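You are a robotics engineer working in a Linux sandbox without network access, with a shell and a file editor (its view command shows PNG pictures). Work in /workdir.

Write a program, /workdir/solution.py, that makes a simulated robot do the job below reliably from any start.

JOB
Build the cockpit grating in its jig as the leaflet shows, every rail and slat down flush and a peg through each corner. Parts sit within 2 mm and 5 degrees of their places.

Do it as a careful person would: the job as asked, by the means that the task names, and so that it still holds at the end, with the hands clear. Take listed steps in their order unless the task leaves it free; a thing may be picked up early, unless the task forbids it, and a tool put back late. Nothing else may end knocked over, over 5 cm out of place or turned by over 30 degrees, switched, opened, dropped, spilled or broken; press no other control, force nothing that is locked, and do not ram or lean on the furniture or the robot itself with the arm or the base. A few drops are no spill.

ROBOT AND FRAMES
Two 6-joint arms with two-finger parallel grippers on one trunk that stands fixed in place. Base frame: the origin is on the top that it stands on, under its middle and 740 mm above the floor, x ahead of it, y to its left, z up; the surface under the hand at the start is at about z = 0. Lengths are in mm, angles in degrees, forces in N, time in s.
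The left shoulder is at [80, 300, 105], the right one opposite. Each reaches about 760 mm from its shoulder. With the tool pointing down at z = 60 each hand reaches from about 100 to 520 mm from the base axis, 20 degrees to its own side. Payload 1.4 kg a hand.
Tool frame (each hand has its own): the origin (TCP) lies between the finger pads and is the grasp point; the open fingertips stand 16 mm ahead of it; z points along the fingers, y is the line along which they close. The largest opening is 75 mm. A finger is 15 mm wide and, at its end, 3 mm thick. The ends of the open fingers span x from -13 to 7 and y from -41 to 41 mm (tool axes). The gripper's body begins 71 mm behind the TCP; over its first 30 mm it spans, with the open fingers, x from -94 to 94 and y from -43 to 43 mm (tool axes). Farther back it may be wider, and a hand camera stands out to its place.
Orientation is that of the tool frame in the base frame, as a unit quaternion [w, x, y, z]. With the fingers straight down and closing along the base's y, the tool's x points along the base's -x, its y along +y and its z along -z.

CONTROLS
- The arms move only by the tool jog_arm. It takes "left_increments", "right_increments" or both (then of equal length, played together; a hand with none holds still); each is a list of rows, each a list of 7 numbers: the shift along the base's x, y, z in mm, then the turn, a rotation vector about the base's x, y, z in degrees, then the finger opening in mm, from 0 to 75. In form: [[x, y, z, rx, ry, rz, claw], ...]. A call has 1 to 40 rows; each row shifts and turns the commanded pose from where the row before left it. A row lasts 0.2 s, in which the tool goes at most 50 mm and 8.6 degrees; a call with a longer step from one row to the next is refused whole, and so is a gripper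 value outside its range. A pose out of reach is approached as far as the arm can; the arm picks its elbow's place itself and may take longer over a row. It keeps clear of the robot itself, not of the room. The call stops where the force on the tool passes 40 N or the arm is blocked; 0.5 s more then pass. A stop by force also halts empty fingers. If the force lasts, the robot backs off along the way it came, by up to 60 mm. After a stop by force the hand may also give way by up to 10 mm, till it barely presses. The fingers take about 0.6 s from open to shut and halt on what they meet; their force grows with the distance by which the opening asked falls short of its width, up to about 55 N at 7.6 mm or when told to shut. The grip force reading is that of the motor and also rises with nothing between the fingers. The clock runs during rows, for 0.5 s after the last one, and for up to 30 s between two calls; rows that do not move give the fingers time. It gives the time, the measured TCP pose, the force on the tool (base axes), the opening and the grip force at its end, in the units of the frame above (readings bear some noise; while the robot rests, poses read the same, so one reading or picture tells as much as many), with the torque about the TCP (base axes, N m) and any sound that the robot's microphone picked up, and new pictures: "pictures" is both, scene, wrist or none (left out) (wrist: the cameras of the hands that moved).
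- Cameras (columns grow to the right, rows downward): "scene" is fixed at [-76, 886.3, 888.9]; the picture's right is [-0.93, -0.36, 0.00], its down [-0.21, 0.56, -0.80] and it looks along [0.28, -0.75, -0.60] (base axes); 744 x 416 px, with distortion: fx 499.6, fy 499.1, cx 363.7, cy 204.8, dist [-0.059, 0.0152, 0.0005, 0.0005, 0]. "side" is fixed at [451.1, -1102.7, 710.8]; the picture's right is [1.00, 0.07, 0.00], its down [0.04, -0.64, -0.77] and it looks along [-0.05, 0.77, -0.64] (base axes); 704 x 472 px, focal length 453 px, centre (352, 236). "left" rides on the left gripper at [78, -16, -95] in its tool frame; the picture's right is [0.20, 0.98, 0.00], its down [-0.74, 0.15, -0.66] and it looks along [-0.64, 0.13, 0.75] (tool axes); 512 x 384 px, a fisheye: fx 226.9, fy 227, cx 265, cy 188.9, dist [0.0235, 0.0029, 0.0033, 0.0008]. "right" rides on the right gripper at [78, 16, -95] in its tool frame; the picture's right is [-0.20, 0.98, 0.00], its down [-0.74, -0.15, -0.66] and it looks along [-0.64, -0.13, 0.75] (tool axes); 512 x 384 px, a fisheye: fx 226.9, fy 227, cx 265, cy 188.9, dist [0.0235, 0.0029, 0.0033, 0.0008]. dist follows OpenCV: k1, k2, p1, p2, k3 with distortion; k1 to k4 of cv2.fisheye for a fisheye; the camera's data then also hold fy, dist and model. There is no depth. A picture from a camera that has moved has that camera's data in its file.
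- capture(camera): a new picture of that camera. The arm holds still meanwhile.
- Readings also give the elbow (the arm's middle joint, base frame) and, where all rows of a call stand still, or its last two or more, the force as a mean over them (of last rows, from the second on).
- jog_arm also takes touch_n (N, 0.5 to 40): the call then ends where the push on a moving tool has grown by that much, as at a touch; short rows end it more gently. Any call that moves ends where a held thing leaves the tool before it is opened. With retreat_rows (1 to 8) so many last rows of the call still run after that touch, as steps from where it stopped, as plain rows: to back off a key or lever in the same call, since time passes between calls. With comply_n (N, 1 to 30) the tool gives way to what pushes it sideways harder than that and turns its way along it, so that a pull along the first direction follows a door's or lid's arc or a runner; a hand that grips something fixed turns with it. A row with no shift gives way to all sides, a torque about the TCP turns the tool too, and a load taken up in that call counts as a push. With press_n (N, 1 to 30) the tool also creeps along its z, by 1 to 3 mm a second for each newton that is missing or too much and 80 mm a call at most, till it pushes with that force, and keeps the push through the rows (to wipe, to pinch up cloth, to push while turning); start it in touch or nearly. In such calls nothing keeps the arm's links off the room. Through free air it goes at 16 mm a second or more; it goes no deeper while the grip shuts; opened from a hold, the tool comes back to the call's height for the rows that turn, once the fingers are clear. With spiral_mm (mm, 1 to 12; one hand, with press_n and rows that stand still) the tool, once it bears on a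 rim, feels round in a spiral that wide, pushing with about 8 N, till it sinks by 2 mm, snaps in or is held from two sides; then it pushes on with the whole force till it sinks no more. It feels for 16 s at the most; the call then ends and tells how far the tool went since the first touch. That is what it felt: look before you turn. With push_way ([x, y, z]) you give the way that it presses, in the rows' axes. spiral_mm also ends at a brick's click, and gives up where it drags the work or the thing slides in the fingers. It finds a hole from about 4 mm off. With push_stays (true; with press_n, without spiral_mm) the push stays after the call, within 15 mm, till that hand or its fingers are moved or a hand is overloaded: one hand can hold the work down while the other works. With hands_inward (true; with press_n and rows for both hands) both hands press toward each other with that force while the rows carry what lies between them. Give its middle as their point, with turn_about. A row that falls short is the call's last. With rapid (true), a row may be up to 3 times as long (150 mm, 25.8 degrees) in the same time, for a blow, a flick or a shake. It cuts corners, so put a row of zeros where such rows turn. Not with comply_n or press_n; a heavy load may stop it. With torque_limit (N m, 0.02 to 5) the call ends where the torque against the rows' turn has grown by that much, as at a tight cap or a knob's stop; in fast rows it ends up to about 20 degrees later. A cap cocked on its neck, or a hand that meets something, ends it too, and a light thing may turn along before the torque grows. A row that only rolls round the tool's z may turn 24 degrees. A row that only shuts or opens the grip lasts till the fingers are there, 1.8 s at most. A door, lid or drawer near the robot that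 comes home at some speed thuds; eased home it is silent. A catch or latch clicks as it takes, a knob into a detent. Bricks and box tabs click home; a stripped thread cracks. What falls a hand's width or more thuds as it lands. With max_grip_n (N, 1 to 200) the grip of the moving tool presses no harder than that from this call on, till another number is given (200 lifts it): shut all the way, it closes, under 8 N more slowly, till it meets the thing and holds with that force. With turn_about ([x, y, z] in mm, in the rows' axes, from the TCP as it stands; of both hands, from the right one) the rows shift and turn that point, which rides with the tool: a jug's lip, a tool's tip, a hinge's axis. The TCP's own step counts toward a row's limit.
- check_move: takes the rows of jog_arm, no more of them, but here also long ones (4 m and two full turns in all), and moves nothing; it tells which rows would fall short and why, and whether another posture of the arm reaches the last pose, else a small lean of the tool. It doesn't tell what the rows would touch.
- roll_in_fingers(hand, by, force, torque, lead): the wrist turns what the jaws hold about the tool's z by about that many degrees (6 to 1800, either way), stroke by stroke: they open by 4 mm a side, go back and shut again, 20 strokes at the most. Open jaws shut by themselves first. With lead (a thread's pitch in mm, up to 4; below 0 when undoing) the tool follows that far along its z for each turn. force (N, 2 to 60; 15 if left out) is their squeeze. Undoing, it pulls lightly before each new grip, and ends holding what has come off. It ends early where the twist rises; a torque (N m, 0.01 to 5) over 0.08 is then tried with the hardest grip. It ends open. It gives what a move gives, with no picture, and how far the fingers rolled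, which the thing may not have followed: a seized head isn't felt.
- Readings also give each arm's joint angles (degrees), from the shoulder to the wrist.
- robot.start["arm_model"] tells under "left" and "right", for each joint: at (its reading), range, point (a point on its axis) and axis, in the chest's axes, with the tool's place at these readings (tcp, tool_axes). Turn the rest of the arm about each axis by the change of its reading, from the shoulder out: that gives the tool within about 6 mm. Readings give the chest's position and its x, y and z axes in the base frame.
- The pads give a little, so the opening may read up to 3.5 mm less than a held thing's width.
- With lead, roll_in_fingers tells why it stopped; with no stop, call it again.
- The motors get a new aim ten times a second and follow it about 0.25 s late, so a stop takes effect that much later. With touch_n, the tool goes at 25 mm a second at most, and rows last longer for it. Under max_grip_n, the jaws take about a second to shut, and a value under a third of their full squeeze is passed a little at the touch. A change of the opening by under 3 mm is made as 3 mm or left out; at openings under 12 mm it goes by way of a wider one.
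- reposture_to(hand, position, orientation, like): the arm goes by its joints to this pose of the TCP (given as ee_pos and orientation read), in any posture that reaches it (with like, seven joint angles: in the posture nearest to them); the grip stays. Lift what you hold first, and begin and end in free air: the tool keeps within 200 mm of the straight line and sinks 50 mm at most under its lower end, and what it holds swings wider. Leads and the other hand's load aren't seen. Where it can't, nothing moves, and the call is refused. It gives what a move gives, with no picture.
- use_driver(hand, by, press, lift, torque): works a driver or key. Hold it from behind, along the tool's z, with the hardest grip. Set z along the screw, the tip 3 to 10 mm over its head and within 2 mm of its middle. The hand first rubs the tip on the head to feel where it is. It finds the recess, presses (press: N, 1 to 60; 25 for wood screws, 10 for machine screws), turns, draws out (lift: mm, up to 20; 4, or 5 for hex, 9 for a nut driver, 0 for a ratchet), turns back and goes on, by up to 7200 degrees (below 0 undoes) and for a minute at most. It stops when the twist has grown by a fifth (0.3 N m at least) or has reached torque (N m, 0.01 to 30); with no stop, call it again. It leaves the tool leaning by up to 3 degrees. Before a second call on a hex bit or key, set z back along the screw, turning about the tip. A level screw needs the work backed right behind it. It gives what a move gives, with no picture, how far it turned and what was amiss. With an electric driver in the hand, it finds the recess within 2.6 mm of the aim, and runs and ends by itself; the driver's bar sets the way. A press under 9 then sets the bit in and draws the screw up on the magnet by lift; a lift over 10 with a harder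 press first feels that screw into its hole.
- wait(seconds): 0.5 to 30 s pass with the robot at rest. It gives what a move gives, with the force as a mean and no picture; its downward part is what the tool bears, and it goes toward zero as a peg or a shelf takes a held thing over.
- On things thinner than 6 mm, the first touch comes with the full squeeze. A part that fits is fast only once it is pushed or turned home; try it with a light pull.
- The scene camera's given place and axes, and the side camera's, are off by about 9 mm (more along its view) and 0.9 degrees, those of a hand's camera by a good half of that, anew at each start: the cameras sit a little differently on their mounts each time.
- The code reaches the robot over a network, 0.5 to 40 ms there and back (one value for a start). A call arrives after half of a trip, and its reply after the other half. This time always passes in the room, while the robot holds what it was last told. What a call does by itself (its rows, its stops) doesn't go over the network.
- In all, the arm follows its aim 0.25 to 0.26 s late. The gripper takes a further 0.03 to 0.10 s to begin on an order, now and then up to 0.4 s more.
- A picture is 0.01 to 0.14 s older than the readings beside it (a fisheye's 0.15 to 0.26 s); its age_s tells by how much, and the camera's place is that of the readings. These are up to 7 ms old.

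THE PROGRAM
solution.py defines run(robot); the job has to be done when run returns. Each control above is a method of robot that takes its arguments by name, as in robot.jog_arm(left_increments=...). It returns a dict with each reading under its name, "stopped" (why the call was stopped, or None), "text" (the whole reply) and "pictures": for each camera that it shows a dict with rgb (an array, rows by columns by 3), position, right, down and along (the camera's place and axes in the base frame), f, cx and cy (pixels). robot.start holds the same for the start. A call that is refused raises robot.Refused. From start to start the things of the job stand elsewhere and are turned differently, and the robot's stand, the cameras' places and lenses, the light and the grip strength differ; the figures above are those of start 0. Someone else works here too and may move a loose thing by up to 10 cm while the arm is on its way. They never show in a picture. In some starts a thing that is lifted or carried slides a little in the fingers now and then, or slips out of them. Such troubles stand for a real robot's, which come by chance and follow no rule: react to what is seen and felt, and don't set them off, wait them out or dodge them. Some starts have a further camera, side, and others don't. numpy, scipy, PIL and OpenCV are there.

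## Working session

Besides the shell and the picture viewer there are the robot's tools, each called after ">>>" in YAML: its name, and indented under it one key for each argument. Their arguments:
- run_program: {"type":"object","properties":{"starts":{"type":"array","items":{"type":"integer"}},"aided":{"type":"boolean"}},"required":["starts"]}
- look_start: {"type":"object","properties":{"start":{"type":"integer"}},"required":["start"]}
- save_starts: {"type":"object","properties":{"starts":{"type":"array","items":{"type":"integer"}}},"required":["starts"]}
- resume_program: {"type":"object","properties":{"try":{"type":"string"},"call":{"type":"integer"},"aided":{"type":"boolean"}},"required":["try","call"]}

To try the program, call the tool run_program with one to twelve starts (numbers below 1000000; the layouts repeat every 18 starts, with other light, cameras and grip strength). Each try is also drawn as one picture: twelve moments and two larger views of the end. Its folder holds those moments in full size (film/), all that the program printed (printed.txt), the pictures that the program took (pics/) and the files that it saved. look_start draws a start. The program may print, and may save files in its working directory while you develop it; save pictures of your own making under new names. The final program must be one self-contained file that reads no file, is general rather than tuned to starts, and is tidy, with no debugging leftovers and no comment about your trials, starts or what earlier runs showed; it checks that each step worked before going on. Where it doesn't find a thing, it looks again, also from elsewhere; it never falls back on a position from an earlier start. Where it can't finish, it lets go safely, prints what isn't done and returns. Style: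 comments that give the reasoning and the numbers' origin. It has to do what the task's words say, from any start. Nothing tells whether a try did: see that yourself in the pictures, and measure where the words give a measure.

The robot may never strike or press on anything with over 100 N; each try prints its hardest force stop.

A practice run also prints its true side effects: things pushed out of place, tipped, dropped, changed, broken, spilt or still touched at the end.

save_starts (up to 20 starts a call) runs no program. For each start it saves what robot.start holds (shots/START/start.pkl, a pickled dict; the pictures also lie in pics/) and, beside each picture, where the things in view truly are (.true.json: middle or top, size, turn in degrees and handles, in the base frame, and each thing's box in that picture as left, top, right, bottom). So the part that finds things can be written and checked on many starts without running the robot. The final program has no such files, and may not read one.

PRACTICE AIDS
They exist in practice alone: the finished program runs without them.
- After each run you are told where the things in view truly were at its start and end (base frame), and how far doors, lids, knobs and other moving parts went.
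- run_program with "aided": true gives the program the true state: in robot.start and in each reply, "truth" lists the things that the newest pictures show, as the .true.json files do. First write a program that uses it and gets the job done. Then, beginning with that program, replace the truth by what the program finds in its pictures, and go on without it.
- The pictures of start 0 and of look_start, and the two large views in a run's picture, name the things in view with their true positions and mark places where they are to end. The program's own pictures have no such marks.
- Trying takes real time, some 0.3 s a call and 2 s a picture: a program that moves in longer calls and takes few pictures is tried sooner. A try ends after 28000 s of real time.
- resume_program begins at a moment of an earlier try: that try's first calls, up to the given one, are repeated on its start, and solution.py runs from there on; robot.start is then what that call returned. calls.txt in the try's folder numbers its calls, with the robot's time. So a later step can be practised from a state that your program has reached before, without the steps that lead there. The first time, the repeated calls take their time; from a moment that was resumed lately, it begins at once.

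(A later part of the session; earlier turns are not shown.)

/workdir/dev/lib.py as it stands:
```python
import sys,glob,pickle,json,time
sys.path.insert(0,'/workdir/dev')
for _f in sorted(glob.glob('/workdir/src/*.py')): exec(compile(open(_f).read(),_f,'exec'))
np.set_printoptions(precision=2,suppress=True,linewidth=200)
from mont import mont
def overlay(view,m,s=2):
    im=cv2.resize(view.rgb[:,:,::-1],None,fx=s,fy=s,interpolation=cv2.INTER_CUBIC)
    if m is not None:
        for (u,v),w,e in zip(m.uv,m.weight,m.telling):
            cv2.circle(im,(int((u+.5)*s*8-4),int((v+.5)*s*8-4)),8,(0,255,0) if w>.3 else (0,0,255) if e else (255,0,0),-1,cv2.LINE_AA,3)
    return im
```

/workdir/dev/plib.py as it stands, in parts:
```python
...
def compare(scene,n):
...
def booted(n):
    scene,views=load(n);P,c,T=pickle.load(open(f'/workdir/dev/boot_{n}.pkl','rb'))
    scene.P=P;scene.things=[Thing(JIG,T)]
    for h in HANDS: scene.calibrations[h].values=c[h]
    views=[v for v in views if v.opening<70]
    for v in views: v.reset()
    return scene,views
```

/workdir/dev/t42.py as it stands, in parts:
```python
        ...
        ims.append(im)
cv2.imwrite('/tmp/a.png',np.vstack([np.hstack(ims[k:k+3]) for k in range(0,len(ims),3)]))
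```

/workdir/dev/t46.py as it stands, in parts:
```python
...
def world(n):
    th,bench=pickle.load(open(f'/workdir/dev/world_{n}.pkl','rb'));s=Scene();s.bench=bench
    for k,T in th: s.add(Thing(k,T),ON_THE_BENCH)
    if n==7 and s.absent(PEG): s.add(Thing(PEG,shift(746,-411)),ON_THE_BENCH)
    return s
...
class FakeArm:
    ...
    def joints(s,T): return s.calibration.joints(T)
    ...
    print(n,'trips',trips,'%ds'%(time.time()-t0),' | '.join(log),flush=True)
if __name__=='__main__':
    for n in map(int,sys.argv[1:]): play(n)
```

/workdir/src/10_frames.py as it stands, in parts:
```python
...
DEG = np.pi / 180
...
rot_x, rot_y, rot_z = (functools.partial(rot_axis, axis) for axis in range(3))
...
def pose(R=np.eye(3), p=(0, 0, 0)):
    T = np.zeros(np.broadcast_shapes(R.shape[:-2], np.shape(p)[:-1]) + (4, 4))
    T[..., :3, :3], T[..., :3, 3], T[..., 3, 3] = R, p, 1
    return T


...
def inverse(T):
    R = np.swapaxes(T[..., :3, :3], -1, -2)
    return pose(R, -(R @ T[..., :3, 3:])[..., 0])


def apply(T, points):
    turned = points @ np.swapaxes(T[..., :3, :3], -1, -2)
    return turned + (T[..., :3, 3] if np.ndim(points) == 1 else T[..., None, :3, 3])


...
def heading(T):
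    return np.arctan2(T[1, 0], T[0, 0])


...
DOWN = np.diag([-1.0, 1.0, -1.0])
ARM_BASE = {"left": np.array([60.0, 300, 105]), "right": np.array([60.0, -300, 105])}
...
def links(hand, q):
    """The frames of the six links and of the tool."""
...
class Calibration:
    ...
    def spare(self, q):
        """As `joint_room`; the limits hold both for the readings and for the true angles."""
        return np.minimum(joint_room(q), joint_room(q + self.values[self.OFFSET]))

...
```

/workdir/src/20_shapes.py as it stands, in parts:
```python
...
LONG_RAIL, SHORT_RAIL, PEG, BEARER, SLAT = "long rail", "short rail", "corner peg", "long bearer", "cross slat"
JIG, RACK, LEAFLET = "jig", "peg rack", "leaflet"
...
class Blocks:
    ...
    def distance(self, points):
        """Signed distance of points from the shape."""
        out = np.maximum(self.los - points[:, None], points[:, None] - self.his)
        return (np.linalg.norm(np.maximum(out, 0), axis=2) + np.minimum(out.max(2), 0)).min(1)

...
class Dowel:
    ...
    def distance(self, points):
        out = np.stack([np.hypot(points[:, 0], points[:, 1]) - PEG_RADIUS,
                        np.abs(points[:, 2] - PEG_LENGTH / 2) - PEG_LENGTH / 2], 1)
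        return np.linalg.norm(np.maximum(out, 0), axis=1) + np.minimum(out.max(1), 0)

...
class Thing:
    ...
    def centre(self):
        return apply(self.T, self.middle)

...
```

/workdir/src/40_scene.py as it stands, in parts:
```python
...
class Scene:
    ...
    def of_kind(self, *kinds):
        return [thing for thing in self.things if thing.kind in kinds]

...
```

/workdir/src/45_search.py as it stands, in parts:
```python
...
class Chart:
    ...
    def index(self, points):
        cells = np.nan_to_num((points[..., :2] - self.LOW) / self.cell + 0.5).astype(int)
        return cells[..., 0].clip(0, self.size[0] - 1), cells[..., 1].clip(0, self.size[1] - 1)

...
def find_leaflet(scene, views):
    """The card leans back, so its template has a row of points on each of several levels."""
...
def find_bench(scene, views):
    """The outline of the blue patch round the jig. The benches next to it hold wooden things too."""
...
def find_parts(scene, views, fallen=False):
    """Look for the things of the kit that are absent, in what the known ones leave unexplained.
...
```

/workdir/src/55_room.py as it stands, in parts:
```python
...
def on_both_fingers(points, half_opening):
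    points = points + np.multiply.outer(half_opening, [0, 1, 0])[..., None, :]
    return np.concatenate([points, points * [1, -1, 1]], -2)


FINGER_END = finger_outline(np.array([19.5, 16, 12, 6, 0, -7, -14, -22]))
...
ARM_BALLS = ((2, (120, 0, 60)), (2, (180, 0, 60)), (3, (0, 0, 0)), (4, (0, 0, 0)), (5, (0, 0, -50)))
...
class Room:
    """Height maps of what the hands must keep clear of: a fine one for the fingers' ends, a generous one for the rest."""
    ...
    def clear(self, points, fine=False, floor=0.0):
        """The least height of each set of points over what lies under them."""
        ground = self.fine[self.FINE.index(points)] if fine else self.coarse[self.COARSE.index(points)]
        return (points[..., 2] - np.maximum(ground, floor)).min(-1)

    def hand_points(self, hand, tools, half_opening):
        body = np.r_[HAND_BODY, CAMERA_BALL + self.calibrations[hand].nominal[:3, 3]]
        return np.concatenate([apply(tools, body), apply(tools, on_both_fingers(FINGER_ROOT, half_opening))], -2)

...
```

```bash
cd /workdir && cat > dev/t17.py <<'EOF'
exec(open('/workdir/dev/plib.py').read())
LOG=[]
_c=confirm
def confirm(scene,views,thing,doubt):
    s=_c(scene,views,thing,doubt);LOG.append((thing,s));return s
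for n in map(int,sys.argv[1:]):
    scene,views=booted(n);t=time.time()
    find_leaflet(scene,views);find_bench(scene,views);LOG.clear();leads=find_parts(scene,views)
    ok=[s for k,s in LOG if k in scene.things]
    no=[(round(s,2),k.kind,k.centre[:2].round().tolist()) for k,s in LOG if min(t.distance(k.centre[None])[0] for t in scene.things)>5]
    print('start',n,'time',round(time.time()-t),'least',np.sort(ok)[:3],'rejected',len(no),sorted(no)[-1:],'leads',np.round(leads)[:,:2].tolist() if leads else '');compare(scene,n);sys.stdout.flush()
    pickle.dump(([(k.kind,k.T) for k in scene.things],scene.bench),open(f'/workdir/dev/world_{n}.pkl','wb'))
EOF
export OMP_NUM_THREADS=1 OPENBLAS_NUM_THREADS=1
python dev/t17.py 0 1 2 3 4 5 6 7 8 > /tmp/t17a.txt 2>&1 &
python dev/t17.py 9 10 12 13 14 15 16 17 > /tmp/t17b.txt 2>&1 ; wait; cat /tmp/t17a.txt /tmp/t17b.txt | cut -c1-200
```

```text
start 0 time 10 least [0.73 0.78 0.82] rejected 0 [] leads 
start 1 time 9 least [0.78 0.8  0.81] rejected 0 [] leads 
start 2 time 9 least [0.74 0.75 0.79] rejected 0 [] leads 
  EXTRA corner peg [ 451.65 -497.48   16.99]
start 3 time 9 least [0.78 0.8  0.82] rejected 0 [] leads 
start 4 time 9 least [0.8 0.8 0.8] rejected 0 [] leads 
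start 5 time 10 least [0.76 0.82 0.82] rejected 0 [] leads 
start 6 time 10 least [0.72 0.74 0.79] rejected 0 [] leads 
start 7 time 9 least [0.74 0.76 0.8 ] rejected 0 [] leads 
start 8 time 10 least [0.77 0.79 0.8 ] rejected 0 [] leads 
start 9 time 12 least [0.79 0.83 0.83] rejected 0 [] leads 
start 10 time 11 least [0.78 0.79 0.79] rejected 0 [] leads 
start 12 time 11 least [0.79 0.81 0.82] rejected 0 [] leads 
start 13 time 9 least [0.77 0.8  0.8 ] rejected 0 [] leads 
start 14 time 9 least [0.75 0.78 0.8 ] rejected 0 [] leads 
start 15 time 10 least [0.73 0.77 0.78] rejected 0 [] leads 
start 16 time 9 least [0.76 0.76 0.76] rejected 0 [] leads 
start 17 time 10 least [0.82 0.82 0.84] rejected 0 [] leads 
```

```bash
cd /workdir && export OMP_NUM_THREADS=1 OPENBLAS_NUM_THREADS=1
timeout 560 python dev/t46.py 0 1 2 3 4 5 6 7 8 > /tmp/t46a.txt 2>&1 &
timeout 560 python dev/t46.py 9 10 12 13 14 15 16 17 > /tmp/t46b.txt 2>&1 ; wait; cat /tmp/t46a.txt /tmp/t46b.txt | cut -c1-700
```

```text
0 trips 19 7s cp(541,-656)r>S39 m4 | lb(477,200)l>S29 m0 | lb(314,310)l>spot | cs(430,-700)r>spot | push cs(743,-490)56 | cs(699,-445)r>spot
1 trips 20 7s lr(341,-28)r>spot | cp(561,-694)rt46>spot | lb(482,309)l>spot | cs(605,-498)rask12>spot
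2 trips 16 4s lb(253,340)l>S19 m0 | push cs(690,-443)43
3 trips 19 6s lb(473,152)l>spot | lb(341,241)l>spot | push cs(707,-594)44 | cs(683,-620)rt43>spot
4 trips 9 3s lr(399,41)l>spot | cp(547,-658)r>spot | STUCK cp(668,-437)
5 trips 19 6s lb(435,293)l>spot | lb(378,208)l>spot | push cs(698,-582)47 | cs(670,-603)rt43>spot
6 trips 18 8s cp(634,-536)rt46>spot | lb(440,230)l>spot | push cs(492,-821)41 | cs(492,-786)r>spot | push cs(694,-685)59 | STUCK cs(714,-688)
7 trips 8 8s cp(605,-603)rt46>spot | STUCK cp(742,-407)
8 trips 18 5s cp(573,-602)r>spot | cs(395,-698)rask12>spot
9 trips 20 6s lr(367,2)l>spot | lb(406,227)l>spot | cs(637,-609)rt43>spot | cs(655,-536)r>spot
10 trips 21 10s lr(404,351)l>spot | cp(392,-267)r>spot | cp(568,-248)r>spot | cp(547,-316)r>spot | push lb(471,713)33 | cs(553,-45)r>S37 m4 | push cs(676,-105)44 | cs(652,-148)r>spot
12 trips 19 7s cs(464,-393)r>spot | cp(662,-533)rt46>spot | lb(273,312)l>spot | cs(532,-697)rt43>S43 m4
13 trips 18 6s cp(624,-550)r>S39 m4 | cs(577,-485)rask12>spot | push cs(606,-771)37 | cs(599,-782)rt45ask12>spot
14 trips 20 7s lr(380,-19)l>spot | cp(603,-579)r>spot | lb(416,220)l>S29 m0 | lb(382,338)l>spot | cs(676,-501)r>spot
15 trips 18 6s cp(664,-405)r>S39 m4 | cp(695,-334)rt49ask22>spot | cs(569,-353)rt43>spot
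16 trips 17 4s lb(412,172)l>S29 m0 | lb(484,299)l>spot | push cs(654,-526)35
17 trips 19 6s cp(657,-513)rt46>spot | lb(321,235)l>spot | cs(620,-644)rt45ask12>spot
```

```bash
cd /workdir && cat > dev/t47.py <<'EOF'
import sys
_a=sys.argv[1:];sys.argv=sys.argv[:1]
src=open('/workdir/dev/t46.py').read().replace("if __name__=='__main__':","if 0:")
exec(src)
def draw(s,extra=()):
    r=Room(s);im=np.clip(r.fine*4,0,255).astype(np.uint8);im=cv2.applyColorMap(im,cv2.COLORMAP_VIRIDIS)
    for b in ARM_BASE.values():
        i,j=r.FINE.index(b);[cv2.circle(im,(int(j),int(i)),int(x/1.5),(255,255,255),1) for x in (454,592,700)]
    im=im[100:800,150:1400][::-1,::-1];return im
if __name__=='__main__':
    ims=[draw(world(int(n))) for n in _a]
    cv2.imwrite('/tmp/a.png',cv2.resize(np.concatenate(ims,0),None,fx=.75,fy=.75,interpolation=cv2.INTER_AREA))
EOF
python dev/t47.py 4 7 6
```

```text
(no output)
```

View /tmp/a.png

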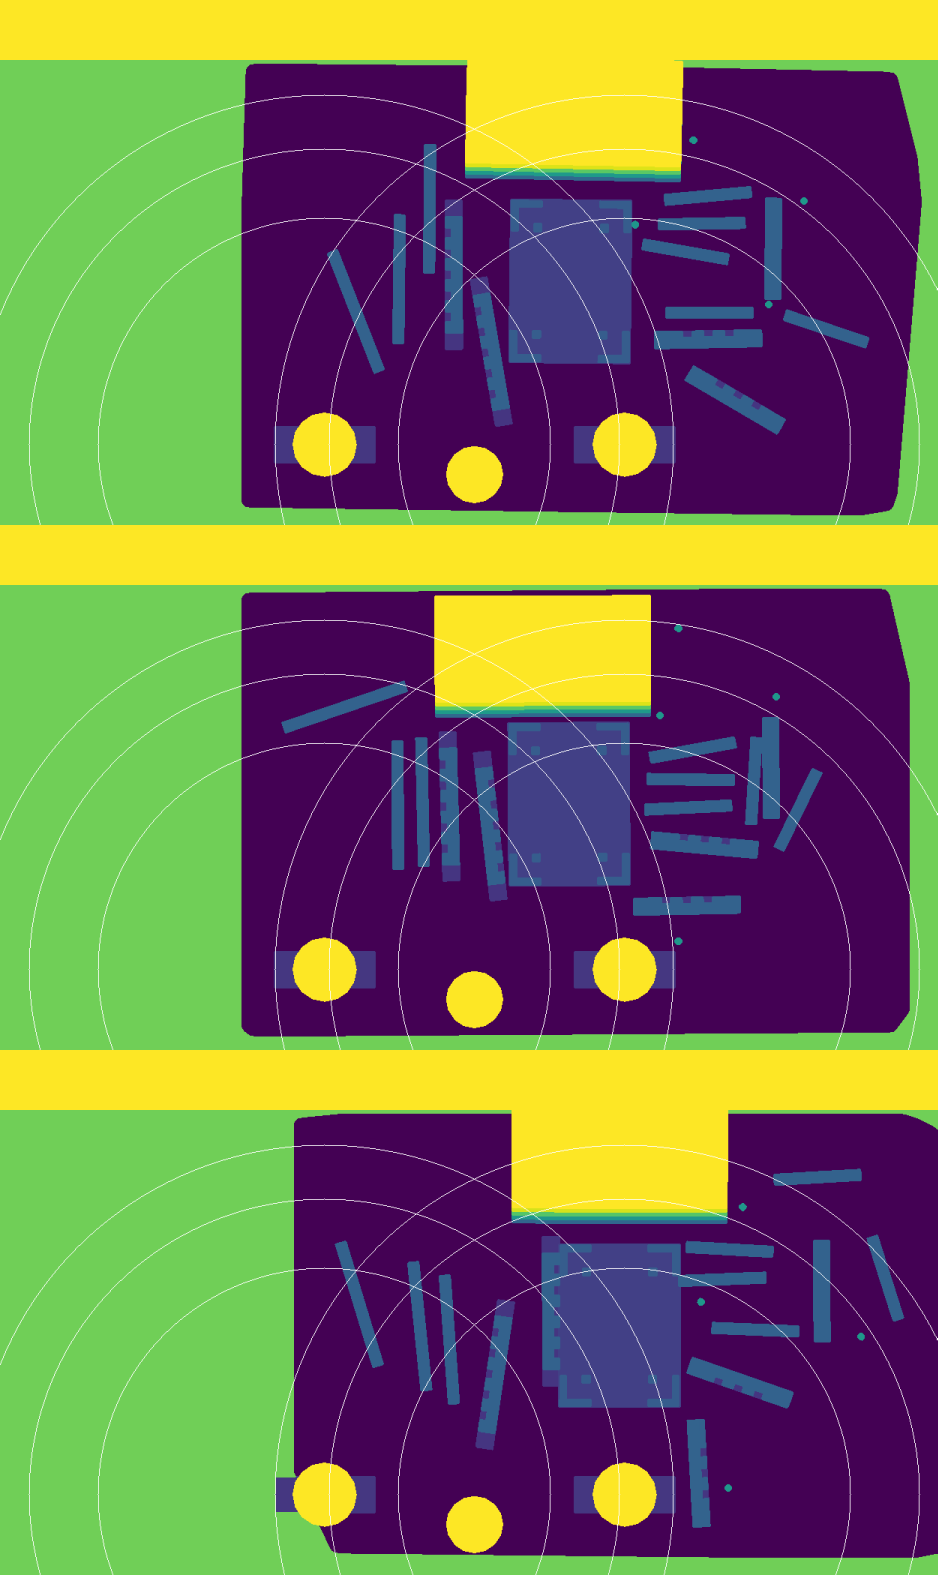

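```bash
cd /workdir && ls shots/4/pics shots/7/pics && python - <<'EOF'
import cv2,numpy as np,glob
ims=[]
for n in (4,7):
    for f in sorted(glob.glob(f'/workdir/shots/{n}/pics/*.png')):
        if 'scene' in f or 'side' in f:
            im=cv2.imread(f);im=cv2.resize(im,(900,int(900*im.shape[0]/im.shape[1])),interpolation=cv2.INTER_CUBIC);ims.append(np.pad(im,((0,610-im.shape[0]),(0,0),(0,0))))
while len(ims)%2: ims.append(ims[0]*0)
cv2.imwrite('/tmp/a.png',np.concatenate([np.concatenate(ims[k:k+2],1) for k in range(0,len(ims),2)],0))
EOF
sed -n 150,245p src/20_shapes.py
```

```text
shots/4/pics:
000_left.json
000_left.png
000_left.true.json
000_right.json
000_right.png
000_right.true.json
000_scene.json
000_scene.png
000_scene.true.json
000_side.json
000_side.png
000_side.true.json

shots/7/pics:
000_left.json
000_left.png
000_left.true.json
000_right.json
000_right.png
000_right.true.json
000_scene.json
000_scene.png
000_scene.true.json
000_side.json
000_side.png
000_side.true.json
        depth = np.maximum(caps[0], wall)
        keep = (depth < np.minimum(caps[1], (root - b) / a)) & (depth > 0)
        normal = np.where((caps[0] > wall)[:, None], np.outer(-np.sign(rise), [0, 0, 1]),
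                          (eye + rays * depth[:, None]) * [1, 1, 0] / PEG_RADIUS)
        return hit[keep], depth[keep], normal[keep], np.full(keep.sum(), PALE)

    def distance(self, points):
        out = np.stack([np.hypot(points[:, 0], points[:, 1]) - PEG_RADIUS,
                        np.abs(points[:, 2] - PEG_LENGTH / 2) - PEG_LENGTH / 2], 1)
        return np.linalg.norm(np.maximum(out, 0), axis=1) + np.minimum(out.max(1), 0)

    def skin(self):
        ring = self.ring(np.arange(8) * np.pi / 4) * PEG_RADIUS
        return np.concatenate([ring + [0, 0, z] for z in np.linspace(0, PEG_LENGTH, 5)])


def teeth(half_length, notches):
    """The spans of wood that notches 20.5 mm wide leave standing along a bar."""
    ends = [-half_length, *(PITCH * (k - (notches - 1) / 2) + s * 10.25 for k in range(notches) for s in (-1, 1)),
            half_length]
    return list(zip(ends[::2], ends[1::2]))


def make_shapes():
    corners = list(itertools.product((-1, 1), repeat=2))
    jig = [(-162.2, 162.2, -120.2, 120.2, 0, BOARD_TOP, BOARD)]
    for a, b in corners:
        for x0, x1, y0, y1 in ((148.4, 160, 58, 118.4), (99.9, 148.4, 106.6, 118.4), (99.9, 113.9, 59.55, 73.5)):
            jig.append((a * x0, a * x1, b * y0, b * y1, BOARD_TOP, STOP_TOP, RED))
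    # Both kinds of rail have their pockets on their +y side.
    return {
        JIG: Blocks(jig, screws=[(a * 42, b * 63, 3.55, BOARD_TOP, BOARD_TOP) for a, b in corners]),
        LONG_RAIL: Blocks([(-148, 148, -16, 16, 0, 10, TEAK), (-115.75, 115.75, -16, 3.8, 10, 20, TEAK)]
                          + [(a, b, 3.8, 16, 10, 20, TEAK) for a, b in teeth(115.75, 5)],
                          bores=[(x, 0, 6.0, 0, 10) for x in (-132, 132)]),
        SHORT_RAIL: Blocks([(-73.8, 73.8, -16, 16, 0, 10, TEAK), (-106, 106, -16, 3.8, 10, 20, TEAK)]
                           + [(a, b, 3.8, 16, 10, 20, TEAK) for a, b in teeth(106, 3)],
                           bores=[(x, 0, 6.0, 10, 20) for x in (-90, 90)]),
        BEARER: Blocks([(-115.75, 115.75, -10, 10, 0, 10, TEAK)]
                       + [(a, b, -10, 10, 10, 20, TEAK) for a, b in teeth(128, 5)]),
        SLAT: Blocks([(-86, 86, -10, 10, 10, 20, TEAK)] + [(a, b, -10, 10, 0, 10, TEAK) for a, b in teeth(73.8, 3)]),
        PEG: Dowel(),
        RACK: Blocks([(-100, 100, -15, 15, 0, 20, PALE)], bores=[(x, 0, 6.5, 0, 20) for x in RACK_HOLES]),
        LEAFLET: Blocks([(0, 2, -210, 210, 0, 297, PAPER)]),
    }


SHAPES = make_shapes()

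# A finger's cross-sections in the tool frame, from tip to root: z, x from, x to, thickness.
FINGER = np.array([[19.5, 2, 6, 2.4], [12, -7, 7, 4], [0, -19, 7, 7], [-20, -39, 7, 14], [-40, -65, 7, 25],
                   [-56, -100, 7, 31]])
# The point of a fingertip that a picture shows as its apex; y counts outward from the pad.
FINGER_APEX = np.array([4.0, 1.2, 19.0])
# Where the shut fingers touch a flat top.
TIP = np.array([4.0, 0, 18.3])


class Thing:
    """Something on the bench, with the pose it is believed to have."""

    def __init__(self, kind, T):
        self.kind, self.shape, self.T = kind, SHAPES[kind], T
        self.box = box_corners(self.shape.lo, self.shape.hi)
        self.middle = self.box.mean(0)
        self.radius = np.linalg.norm(self.shape.hi - self.middle)
        self.seat = None

    @property
    def centre(self):
        return apply(self.T, self.middle)

    @property
    def corners(self):
        return apply(self.T, self.box)

    def distance(self, points):
        return self.shape.distance(apply(inverse(self.T), points))


def box_corners(lo, hi):
    return np.array(list(itertools.product(*zip(lo, hi))))


def resting_poses(kind):
    """The ways in which a thing can lie on level ground with its middle over the origin, upright first."""
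    shape = SHAPES[kind]
    if kind == PEG:
        turns = [np.eye(3), rot_y(np.pi / 2)]
    elif kind in BARS:
        ends = (0, np.pi) if kind in (LONG_RAIL, SHORT_RAIL) else (0,)
        turns = [rot_z(end) @ rot_x(k * np.pi / 2) for k in range(4) for end in ends]
    else:
        turns = [np.eye(3)]
    boxes = [box_corners(shape.lo, shape.hi) @ R.T for R in turns]
    return [pose(R, -np.r_[box.mean(0)[:2], box[:, 2].min()]) for R, box in zip(turns, boxes)]
```

View /tmp/a.png

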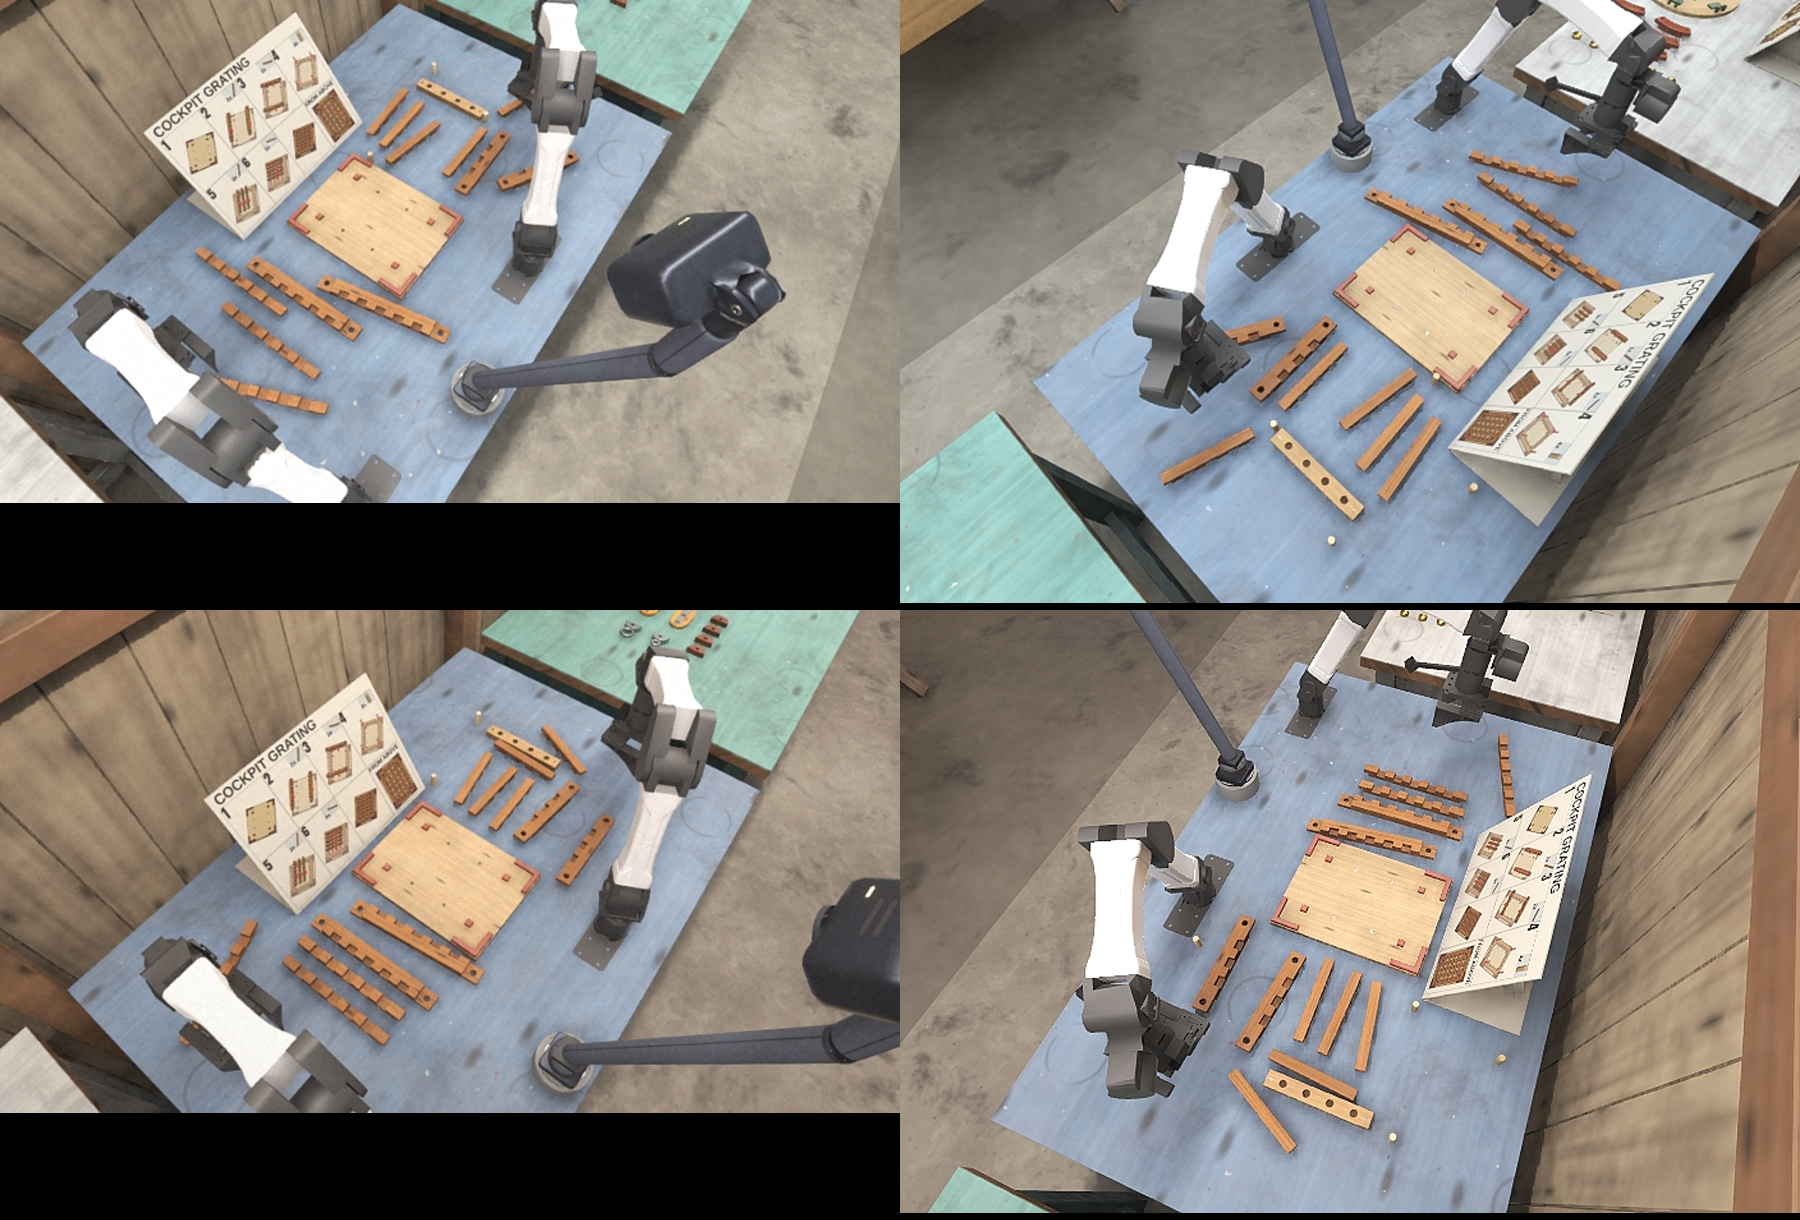

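```bash
cd /workdir && sed -n 60,241p src/10_frames.py
```

```text
    return pose(p=np.stack(np.broadcast_arrays(x, y, z), -1))


def inverse(T):
    R = np.swapaxes(T[..., :3, :3], -1, -2)
    return pose(R, -(R @ T[..., :3, 3:])[..., 0])


def apply(T, points):
    turned = points @ np.swapaxes(T[..., :3, :3], -1, -2)
    return turned + (T[..., :3, 3] if np.ndim(points) == 1 else T[..., None, :3, 3])


def unit(v):
    return v / (np.linalg.norm(v, axis=-1, keepdims=True) + 1e-12)


def heading(T):
    return np.arctan2(T[1, 0], T[0, 0])


def motion(twist, centre):
    """The rigid motion that a twist about this centre stands for."""
    R = rot_about(twist[:3])
    return pose(R, centre - R @ centre + twist[3:])


def twist_between(T0, T1, centre):
    E = T1 @ inverse(T0)
    return np.r_[rot_vector(E[:3, :3]), apply(E, centre) - centre]


def blend(T0, T1, share):
    """A pose on the straight way from T0 to T1."""
    return motion(twist_between(T0, T1, T0[:3, 3]) * share, T0[:3, 3]) @ T0


def spread(turn, move):
    """Six standard deviations of a twist from degrees and millimetres."""
    return np.r_[np.broadcast_to(turn, 3) * DEG, np.broadcast_to(move, 3)]


# ---------------------------------------------------------------- the arms' build
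# Link sizes are those of robot.start["arm_model"]. Joints here are: base turn,
# shoulder, elbow, wrist pitch, wrist lean, roll; all zero with the upper arm
# upright and the tool pointing down.

DOWN = np.diag([-1.0, 1.0, -1.0])
ARM_BASE = {"left": np.array([60.0, 300, 105]), "right": np.array([60.0, -300, 105])}
READ_SIGN = {"left": np.array([-1, 1, 1, 1, 1, 1]), "right": np.array([1, 1, 1, 1, -1, -1])}
SHOULDER, UPPER_ARM, FOREARM, WRIST = 20.0, 264.0, (245.0, 60.0), 74.05
TOOL = pose(DOWN, (-44.0, 0, -166.25))
# The elbow is straight at -76 degrees; close to that the arm's joints no longer follow from the tool's pose.
JOINT_MIN = np.array([-148, -88, -63, -178, -88, -118]) * DEG
JOINT_MAX = np.array([148, 118, 85, -2, 88, 118]) * DEG


def links(hand, q):
    """The frames of the six links and of the tool."""
    q = np.moveaxis(q, -1, 0)
    steps = (pose(rot_z(q[0]), ARM_BASE[hand]), pose(rot_y(q[1]), (SHOULDER, 0, 0)),
             pose(rot_y(q[2]), (0, 0, UPPER_ARM)), pose(rot_y(q[3]), (FOREARM[0], 0, FOREARM[1])),
             pose(rot_x(q[4]), (0, 0, -WRIST)), pose(rot_z(q[5])), TOOL)
    return list(itertools.accumulate(steps, np.matmul))


def forward(hand, q):
    return links(hand, q)[-1]


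def solve_joints(hand, T):
    """Joint angles for a tool pose, with the elbow up."""
    flange = T @ inverse(TOOL)
    wx, wy, wz = np.moveaxis(flange[..., :3, 3] - ARM_BASE[hand], -1, 0)
    turn = np.arctan2(wy, wx)
    M = rot_z(-turn) @ flange[..., :3, :3]
    pitch = np.arctan2(M[..., 0, 2], M[..., 2, 2])
    x = np.hypot(wx, wy) - SHOULDER + WRIST * np.sin(pitch)
    z = wz + WRIST * np.cos(pitch)
    fore = np.hypot(*FOREARM)
    c = (x * x + z * z - UPPER_ARM ** 2 - fore ** 2) / (2 * UPPER_ARM * fore)
    bend = np.arccos(np.where(np.abs(c) < 1, c, np.nan))
    shoulder = np.arctan2(x, z) - np.arctan2(fore * np.sin(bend), UPPER_ARM + fore * c)
    elbow = bend - np.arctan2(*FOREARM)
    return np.stack([turn, shoulder, elbow, pitch - shoulder - elbow,
                     -np.arcsin(np.clip(M[..., 1, 2], -1, 1)), np.arctan2(M[..., 1, 0], M[..., 1, 1])], -1)


def joint_room(q):
    """How far the joint nearest to a limit is from it."""
    return np.nan_to_num(np.minimum(q - JOINT_MIN, JOINT_MAX - q).min(-1), nan=-1.0)


def read_pose(reply, hand):
    w, *v = unit(np.array(reply[hand + "_orientation"], float))
    return pose(rot_about(unit(np.array(v)) * 2 * np.arctan2(np.linalg.norm(v), w)),
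                reply[hand + "_ee_pos"])


def read_joints(reply, hand):
    """Joint readings are rounded to 0.1 degree, so they are refined by the finer position reading."""
    q = (np.delete(reply[hand + "_joint angles"], 2) - [0, 0, 90, 90, 90, 0]) * READ_SIGN[hand] * DEG
    T = forward(hand, q)
    J = np.array([twist_between(T, forward(hand, q + 1e-4 * e), T[:3, 3]) for e in np.eye(6)]).T / 1e-4
    weight = 1 / spread(0.06, 0.1) ** 2
    miss = twist_between(T, read_pose(reply, hand), T[:3, 3])
    return q + np.linalg.solve((J.T * weight) @ J + np.eye(6) / (0.04 * DEG) ** 2, J.T @ (weight * miss))


def nominal_mount(hand):
    """The hand camera in the tool frame, as the task gives it."""
    s = 1 if hand == "right" else -1
    u, _, v = np.linalg.svd([[-0.203 * s, -0.738, -0.643], [0.979, -0.153 * s, -0.133 * s], [0, -0.657, 0.754]])
    return pose(u @ v, (78, 16 * s, -94.4))


class Calibration:
    """Where an arm's tool and camera truly are, given its joint readings.

    The unknowns are joint offsets, the base's tilt and shift, the camera's mount,
    the joints' sag under gravity and their backlash. They differ at each start
    and are learnt from the pictures. USUAL is what this kind of arm measures on
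    average (sag in degrees a N m), and SPREAD how far one may be from that.
    """
    OFFSET, TILT, SHIFT, MOUNT, SAG, BACKLASH = (slice(0, 6), slice(6, 8), slice(8, 11), slice(11, 17),
                                                 slice(17, 21), slice(21, 27))
    SPREAD = np.r_[np.array([1.5, 1.5, 1.5, 3, 2, 2]) * DEG, [0.7 * DEG] * 2, [12] * 3, spread(0.6, 6),
                   np.array([0.05, 0.1, 0.4, 0.4]) * DEG, [0.06 * DEG] * 6]
    USUAL = np.r_[np.zeros(17), 0.04, -0.05, 0.75, 0.75, -0.16, [-0.06] * 5] * DEG
    # Rough masses (kg) and centres of the links after the base, and each one's joint axis.
    MASSES = ((1.5, (0, 0, 130), 1), (1.0, (122, 0, 54), 1), (0.5, (0, 0, -57), 1), (1.1, (0, 0, -55), 0))
    MEAN_TORQUE = np.array([8.0, 5.0, 0, 0])

    def __init__(self, hand):
        self.hand = hand
        self.values = self.USUAL.copy()
        self.nominal = nominal_mount(hand)

    def gravity_torque(self, q):
        frames = links(self.hand, q)[1:5]
        torque, mass, moment = [], 0, 0
        for T, (m, centre, axis) in zip(frames[::-1], self.MASSES[::-1]):
            mass, moment = mass + m, moment + m * apply(T, centre)
            lever = moment - mass * T[..., :3, 3]
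            torque.insert(0, 9.81e-3 * (lever[..., 0] * T[..., 1, axis] - lever[..., 1] * T[..., 0, axis]))
        return np.stack(torque, -1) - self.MEAN_TORQUE

    def base(self, v):
        return motion(np.r_[v[self.TILT], 0, v[self.SHIFT]], ARM_BASE[self.hand])

    def joint_error(self, q, way, v):
        error = np.zeros(np.shape(q)) + v[self.OFFSET] + v[self.BACKLASH] * way
        error[..., 1:5] += v[self.SAG] * self.gravity_torque(q)
        return error

    def tool(self, q, way=0.0, values=None):
        """`way` is the sense, -1 to 1, in which each joint moved last."""
        v = self.values if values is None else values
        return self.base(v) @ forward(self.hand, q + self.joint_error(q, way, v))

    def mount(self, values=None):
        v = self.values if values is None else values
        return motion(v[self.MOUNT], self.nominal[:3, 3]) @ self.nominal

    def camera(self, q, way, values=None):
        return self.tool(q, way, values) @ self.mount(values)

    def camera_slopes(self, q, way):
        """How the camera's twist changes with each unknown."""
        T = self.camera(q, way)
        steps = self.SPREAD * 1e-3
        return np.array([twist_between(T, self.camera(q, way, self.values + step), T[:3, 3])
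                         for step in np.diag(steps)]).T / steps

    def spare(self, q):
        """As `joint_room`; the limits hold both for the readings and for the true angles."""
        return np.minimum(joint_room(q), joint_room(q + self.values[self.OFFSET]))

    def joints(self, T, way=0.0):
        """The readings at which the tool truly is at T."""
        q = solve_joints(self.hand, inverse(self.base(self.values)) @ T)
        return q - self.joint_error(q, way, self.values)
```

```bash
cd /workdir && cat > dev/t48.py <<'EOF'
import sys
src=open('/workdir/dev/t46.py').read().replace("if __name__=='__main__':","if 0:")
exec(src)
def tent_distance(leaf,pts):
    # prism: front face leaning 30 deg, apex at 297, back foot 225 behind
    F=pose(rot_z(heading(leaf.T)),leaf.T[:3,3]*[1,1,0]);x,y,z=np.moveaxis(apply(inverse(F),pts),-1,0)
    front=-(x*np.cos(30*DEG)-(z-4)*np.sin(30*DEG));side=abs(y)-210;top=(x-152)*.96+(z-261)*.28
    d=np.stack([np.maximum(front,top),side],-1)
    return np.linalg.norm(np.maximum(d,0),axis=-1)+np.minimum(d.max(-1),0)
rng=np.random.default_rng(0)
for n,where in ((4,(668,-437)),(7,(742,-407)),(15,(695,-334))):
    s=world(n);peg=min(s.of_kind(PEG),key=lambda t:np.linalg.norm(t.centre[:2]-where));leaf,=s.of_kind(LEAFLET)
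    F=pose(rot_z(heading(leaf.T)),leaf.T[:3,3]*[1,1,0]);print(n,'peg in leaflet frame',apply(inverse(F),peg.centre),'leaflet',leaf.T[:3,3],heading(leaf.T)/DEG)
    N=400000;yaw=rng.uniform(-100,100,N)*DEG;pitch=rng.uniform(20,80,N)*DEG;roll=rng.uniform(-70,70,N)*DEG;flip=rng.integers(0,2,N)*np.pi
    R=rot_z(yaw)@rot_x(roll)@rot_y(-pitch)@DOWN@rot_z(flip);T=pose(R,peg.T[:3,3]+[0,0,28.5]-R@[0,0,9]);c=s.calibrations['right'];q=c.joints(T);ok=c.spare(q)>2*DEG
    T,q,yaw,pitch,roll,flip=(a[ok] for a in (T,q,yaw,pitch,roll,flip));room=Room(s)
    pts=np.concatenate([room.hand_points('right',T,11.),apply(T,on_both_fingers(FINGER_END,11.))],1)
    fr=links('right',q);balls=np.stack([apply(fr[l],p) for l,p in ARM_BALLS],-2)
    d=np.minimum(tent_distance(leaf,pts).min(1),tent_distance(leaf,balls).min(1)-40);floor=room.hand_points('right',T,11.)[...,2].min(1)
    for lo,hi in ((0,3),(3,12),(12,22),(22,32),(32,45),(45,70)):
        m=(abs(roll)>=lo*DEG)&(abs(roll)<hi*DEG)&(floor>4)
        if m.any():
            k=np.flatnonzero(m)[d[m].argmax()];print('   askew',lo,hi,'best %.0f'%d[k],'yaw %.0f pitch %.0f roll %.0f flip %.0f'%tuple(np.array([yaw[k],pitch[k],roll[k],flip[k]])/DEG),'floor %.0f'%floor[k],(q[k]/DEG).round())
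EOF
python dev/t48.py
```

```text
4 peg in leaflet frame [  77.21 -239.49   16.99] leaflet [ 596.02 -196.71    5.17] -1.1284782534207198
   askew 0 3 best 10 yaw 39 pitch 57 roll 2 flip 0 floor 6 [-23.  68. -59. -45.  49.  44.]
   askew 3 12 best 13 yaw 34 pitch 58 roll 7 flip 0 floor 4 [-23.  65. -51. -53.  49.  35.]
   askew 12 22 best 15 yaw 59 pitch 33 roll -22 flip 180 floor 11 [-24.  69. -59. -37.  31. -97.]
   askew 22 32 best 19 yaw 74 pitch 20 roll -31 flip 180 floor 28 [-23.  68. -58. -38.  24. -83.]
   askew 32 45 best 21 yaw 82 pitch 51 roll -43 flip 0 floor 10 [-25.  69. -56. -36.  61. 116.]
   askew 45 70 best 22 yaw 83 pitch 51 roll -55 flip 0 floor 5 [-26.  59. -31. -62.  65. 116.]
7 peg in leaflet frame [ 169.45 -271.53   17.  ] leaflet [ 572.16 -136.63    5.36] 0.1835515759025181
   askew 0 3 best 18 yaw 5 pitch 57 roll 3 flip 0 floor 7 [-12.  66. -51. -72.  16.   7.]
   askew 3 12 best 28 yaw 10 pitch 58 roll 8 flip 0 floor 7 [-15.  71. -60. -66.  25.   7.]
   askew 12 22 best 33 yaw 7 pitch 61 roll 21 flip 0 floor 5 [-17.  69. -53. -76.  31.  -6.]
   askew 22 32 best 40 yaw 8 pitch 64 roll 32 flip 0 floor 5 [-19.  71. -51. -83.  38. -17.]
   askew 32 45 best 44 yaw 11 pitch 66 roll 42 flip 0 floor 7 [-20.  76. -57. -85.  45. -26.]
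   askew 45 70 best 44 yaw 14 pitch 68 roll 45 flip 0 floor 5 [-21.  78. -59. -87.  48. -30.]
15 peg in leaflet frame [  88.19 -249.51   17.  ] leaflet [606.49 -85.35   4.92] 0.10274947179312084
   askew 0 3 best 17 yaw 43 pitch 58 roll 1 flip 0 floor 4 [-12.  63. -48. -58.  44.  37.]
   askew 3 12 best 23 yaw 39 pitch 58 roll 9 flip 0 floor 6 [-13.  67. -55. -54.  46.  29.]
   askew 12 22 best 23 yaw 54 pitch 39 roll -14 flip 180 floor 5 [ -14.   66.  -49.  -45.   31. -114.]
   askew 22 32 best 27 yaw 76 pitch 54 roll -31 flip 0 floor 6 [-14.  66. -52. -47.  54.  89.]
   askew 32 45 best 32 yaw 89 pitch 51 roll -45 flip 0 floor 10 [-15.  66. -49. -47.  60. 109.]
   askew 45 70 best 33 yaw 90 pitch 50 roll -55 flip 0 floor 7 [-15.  59. -28. -71.  62. 109.]
```

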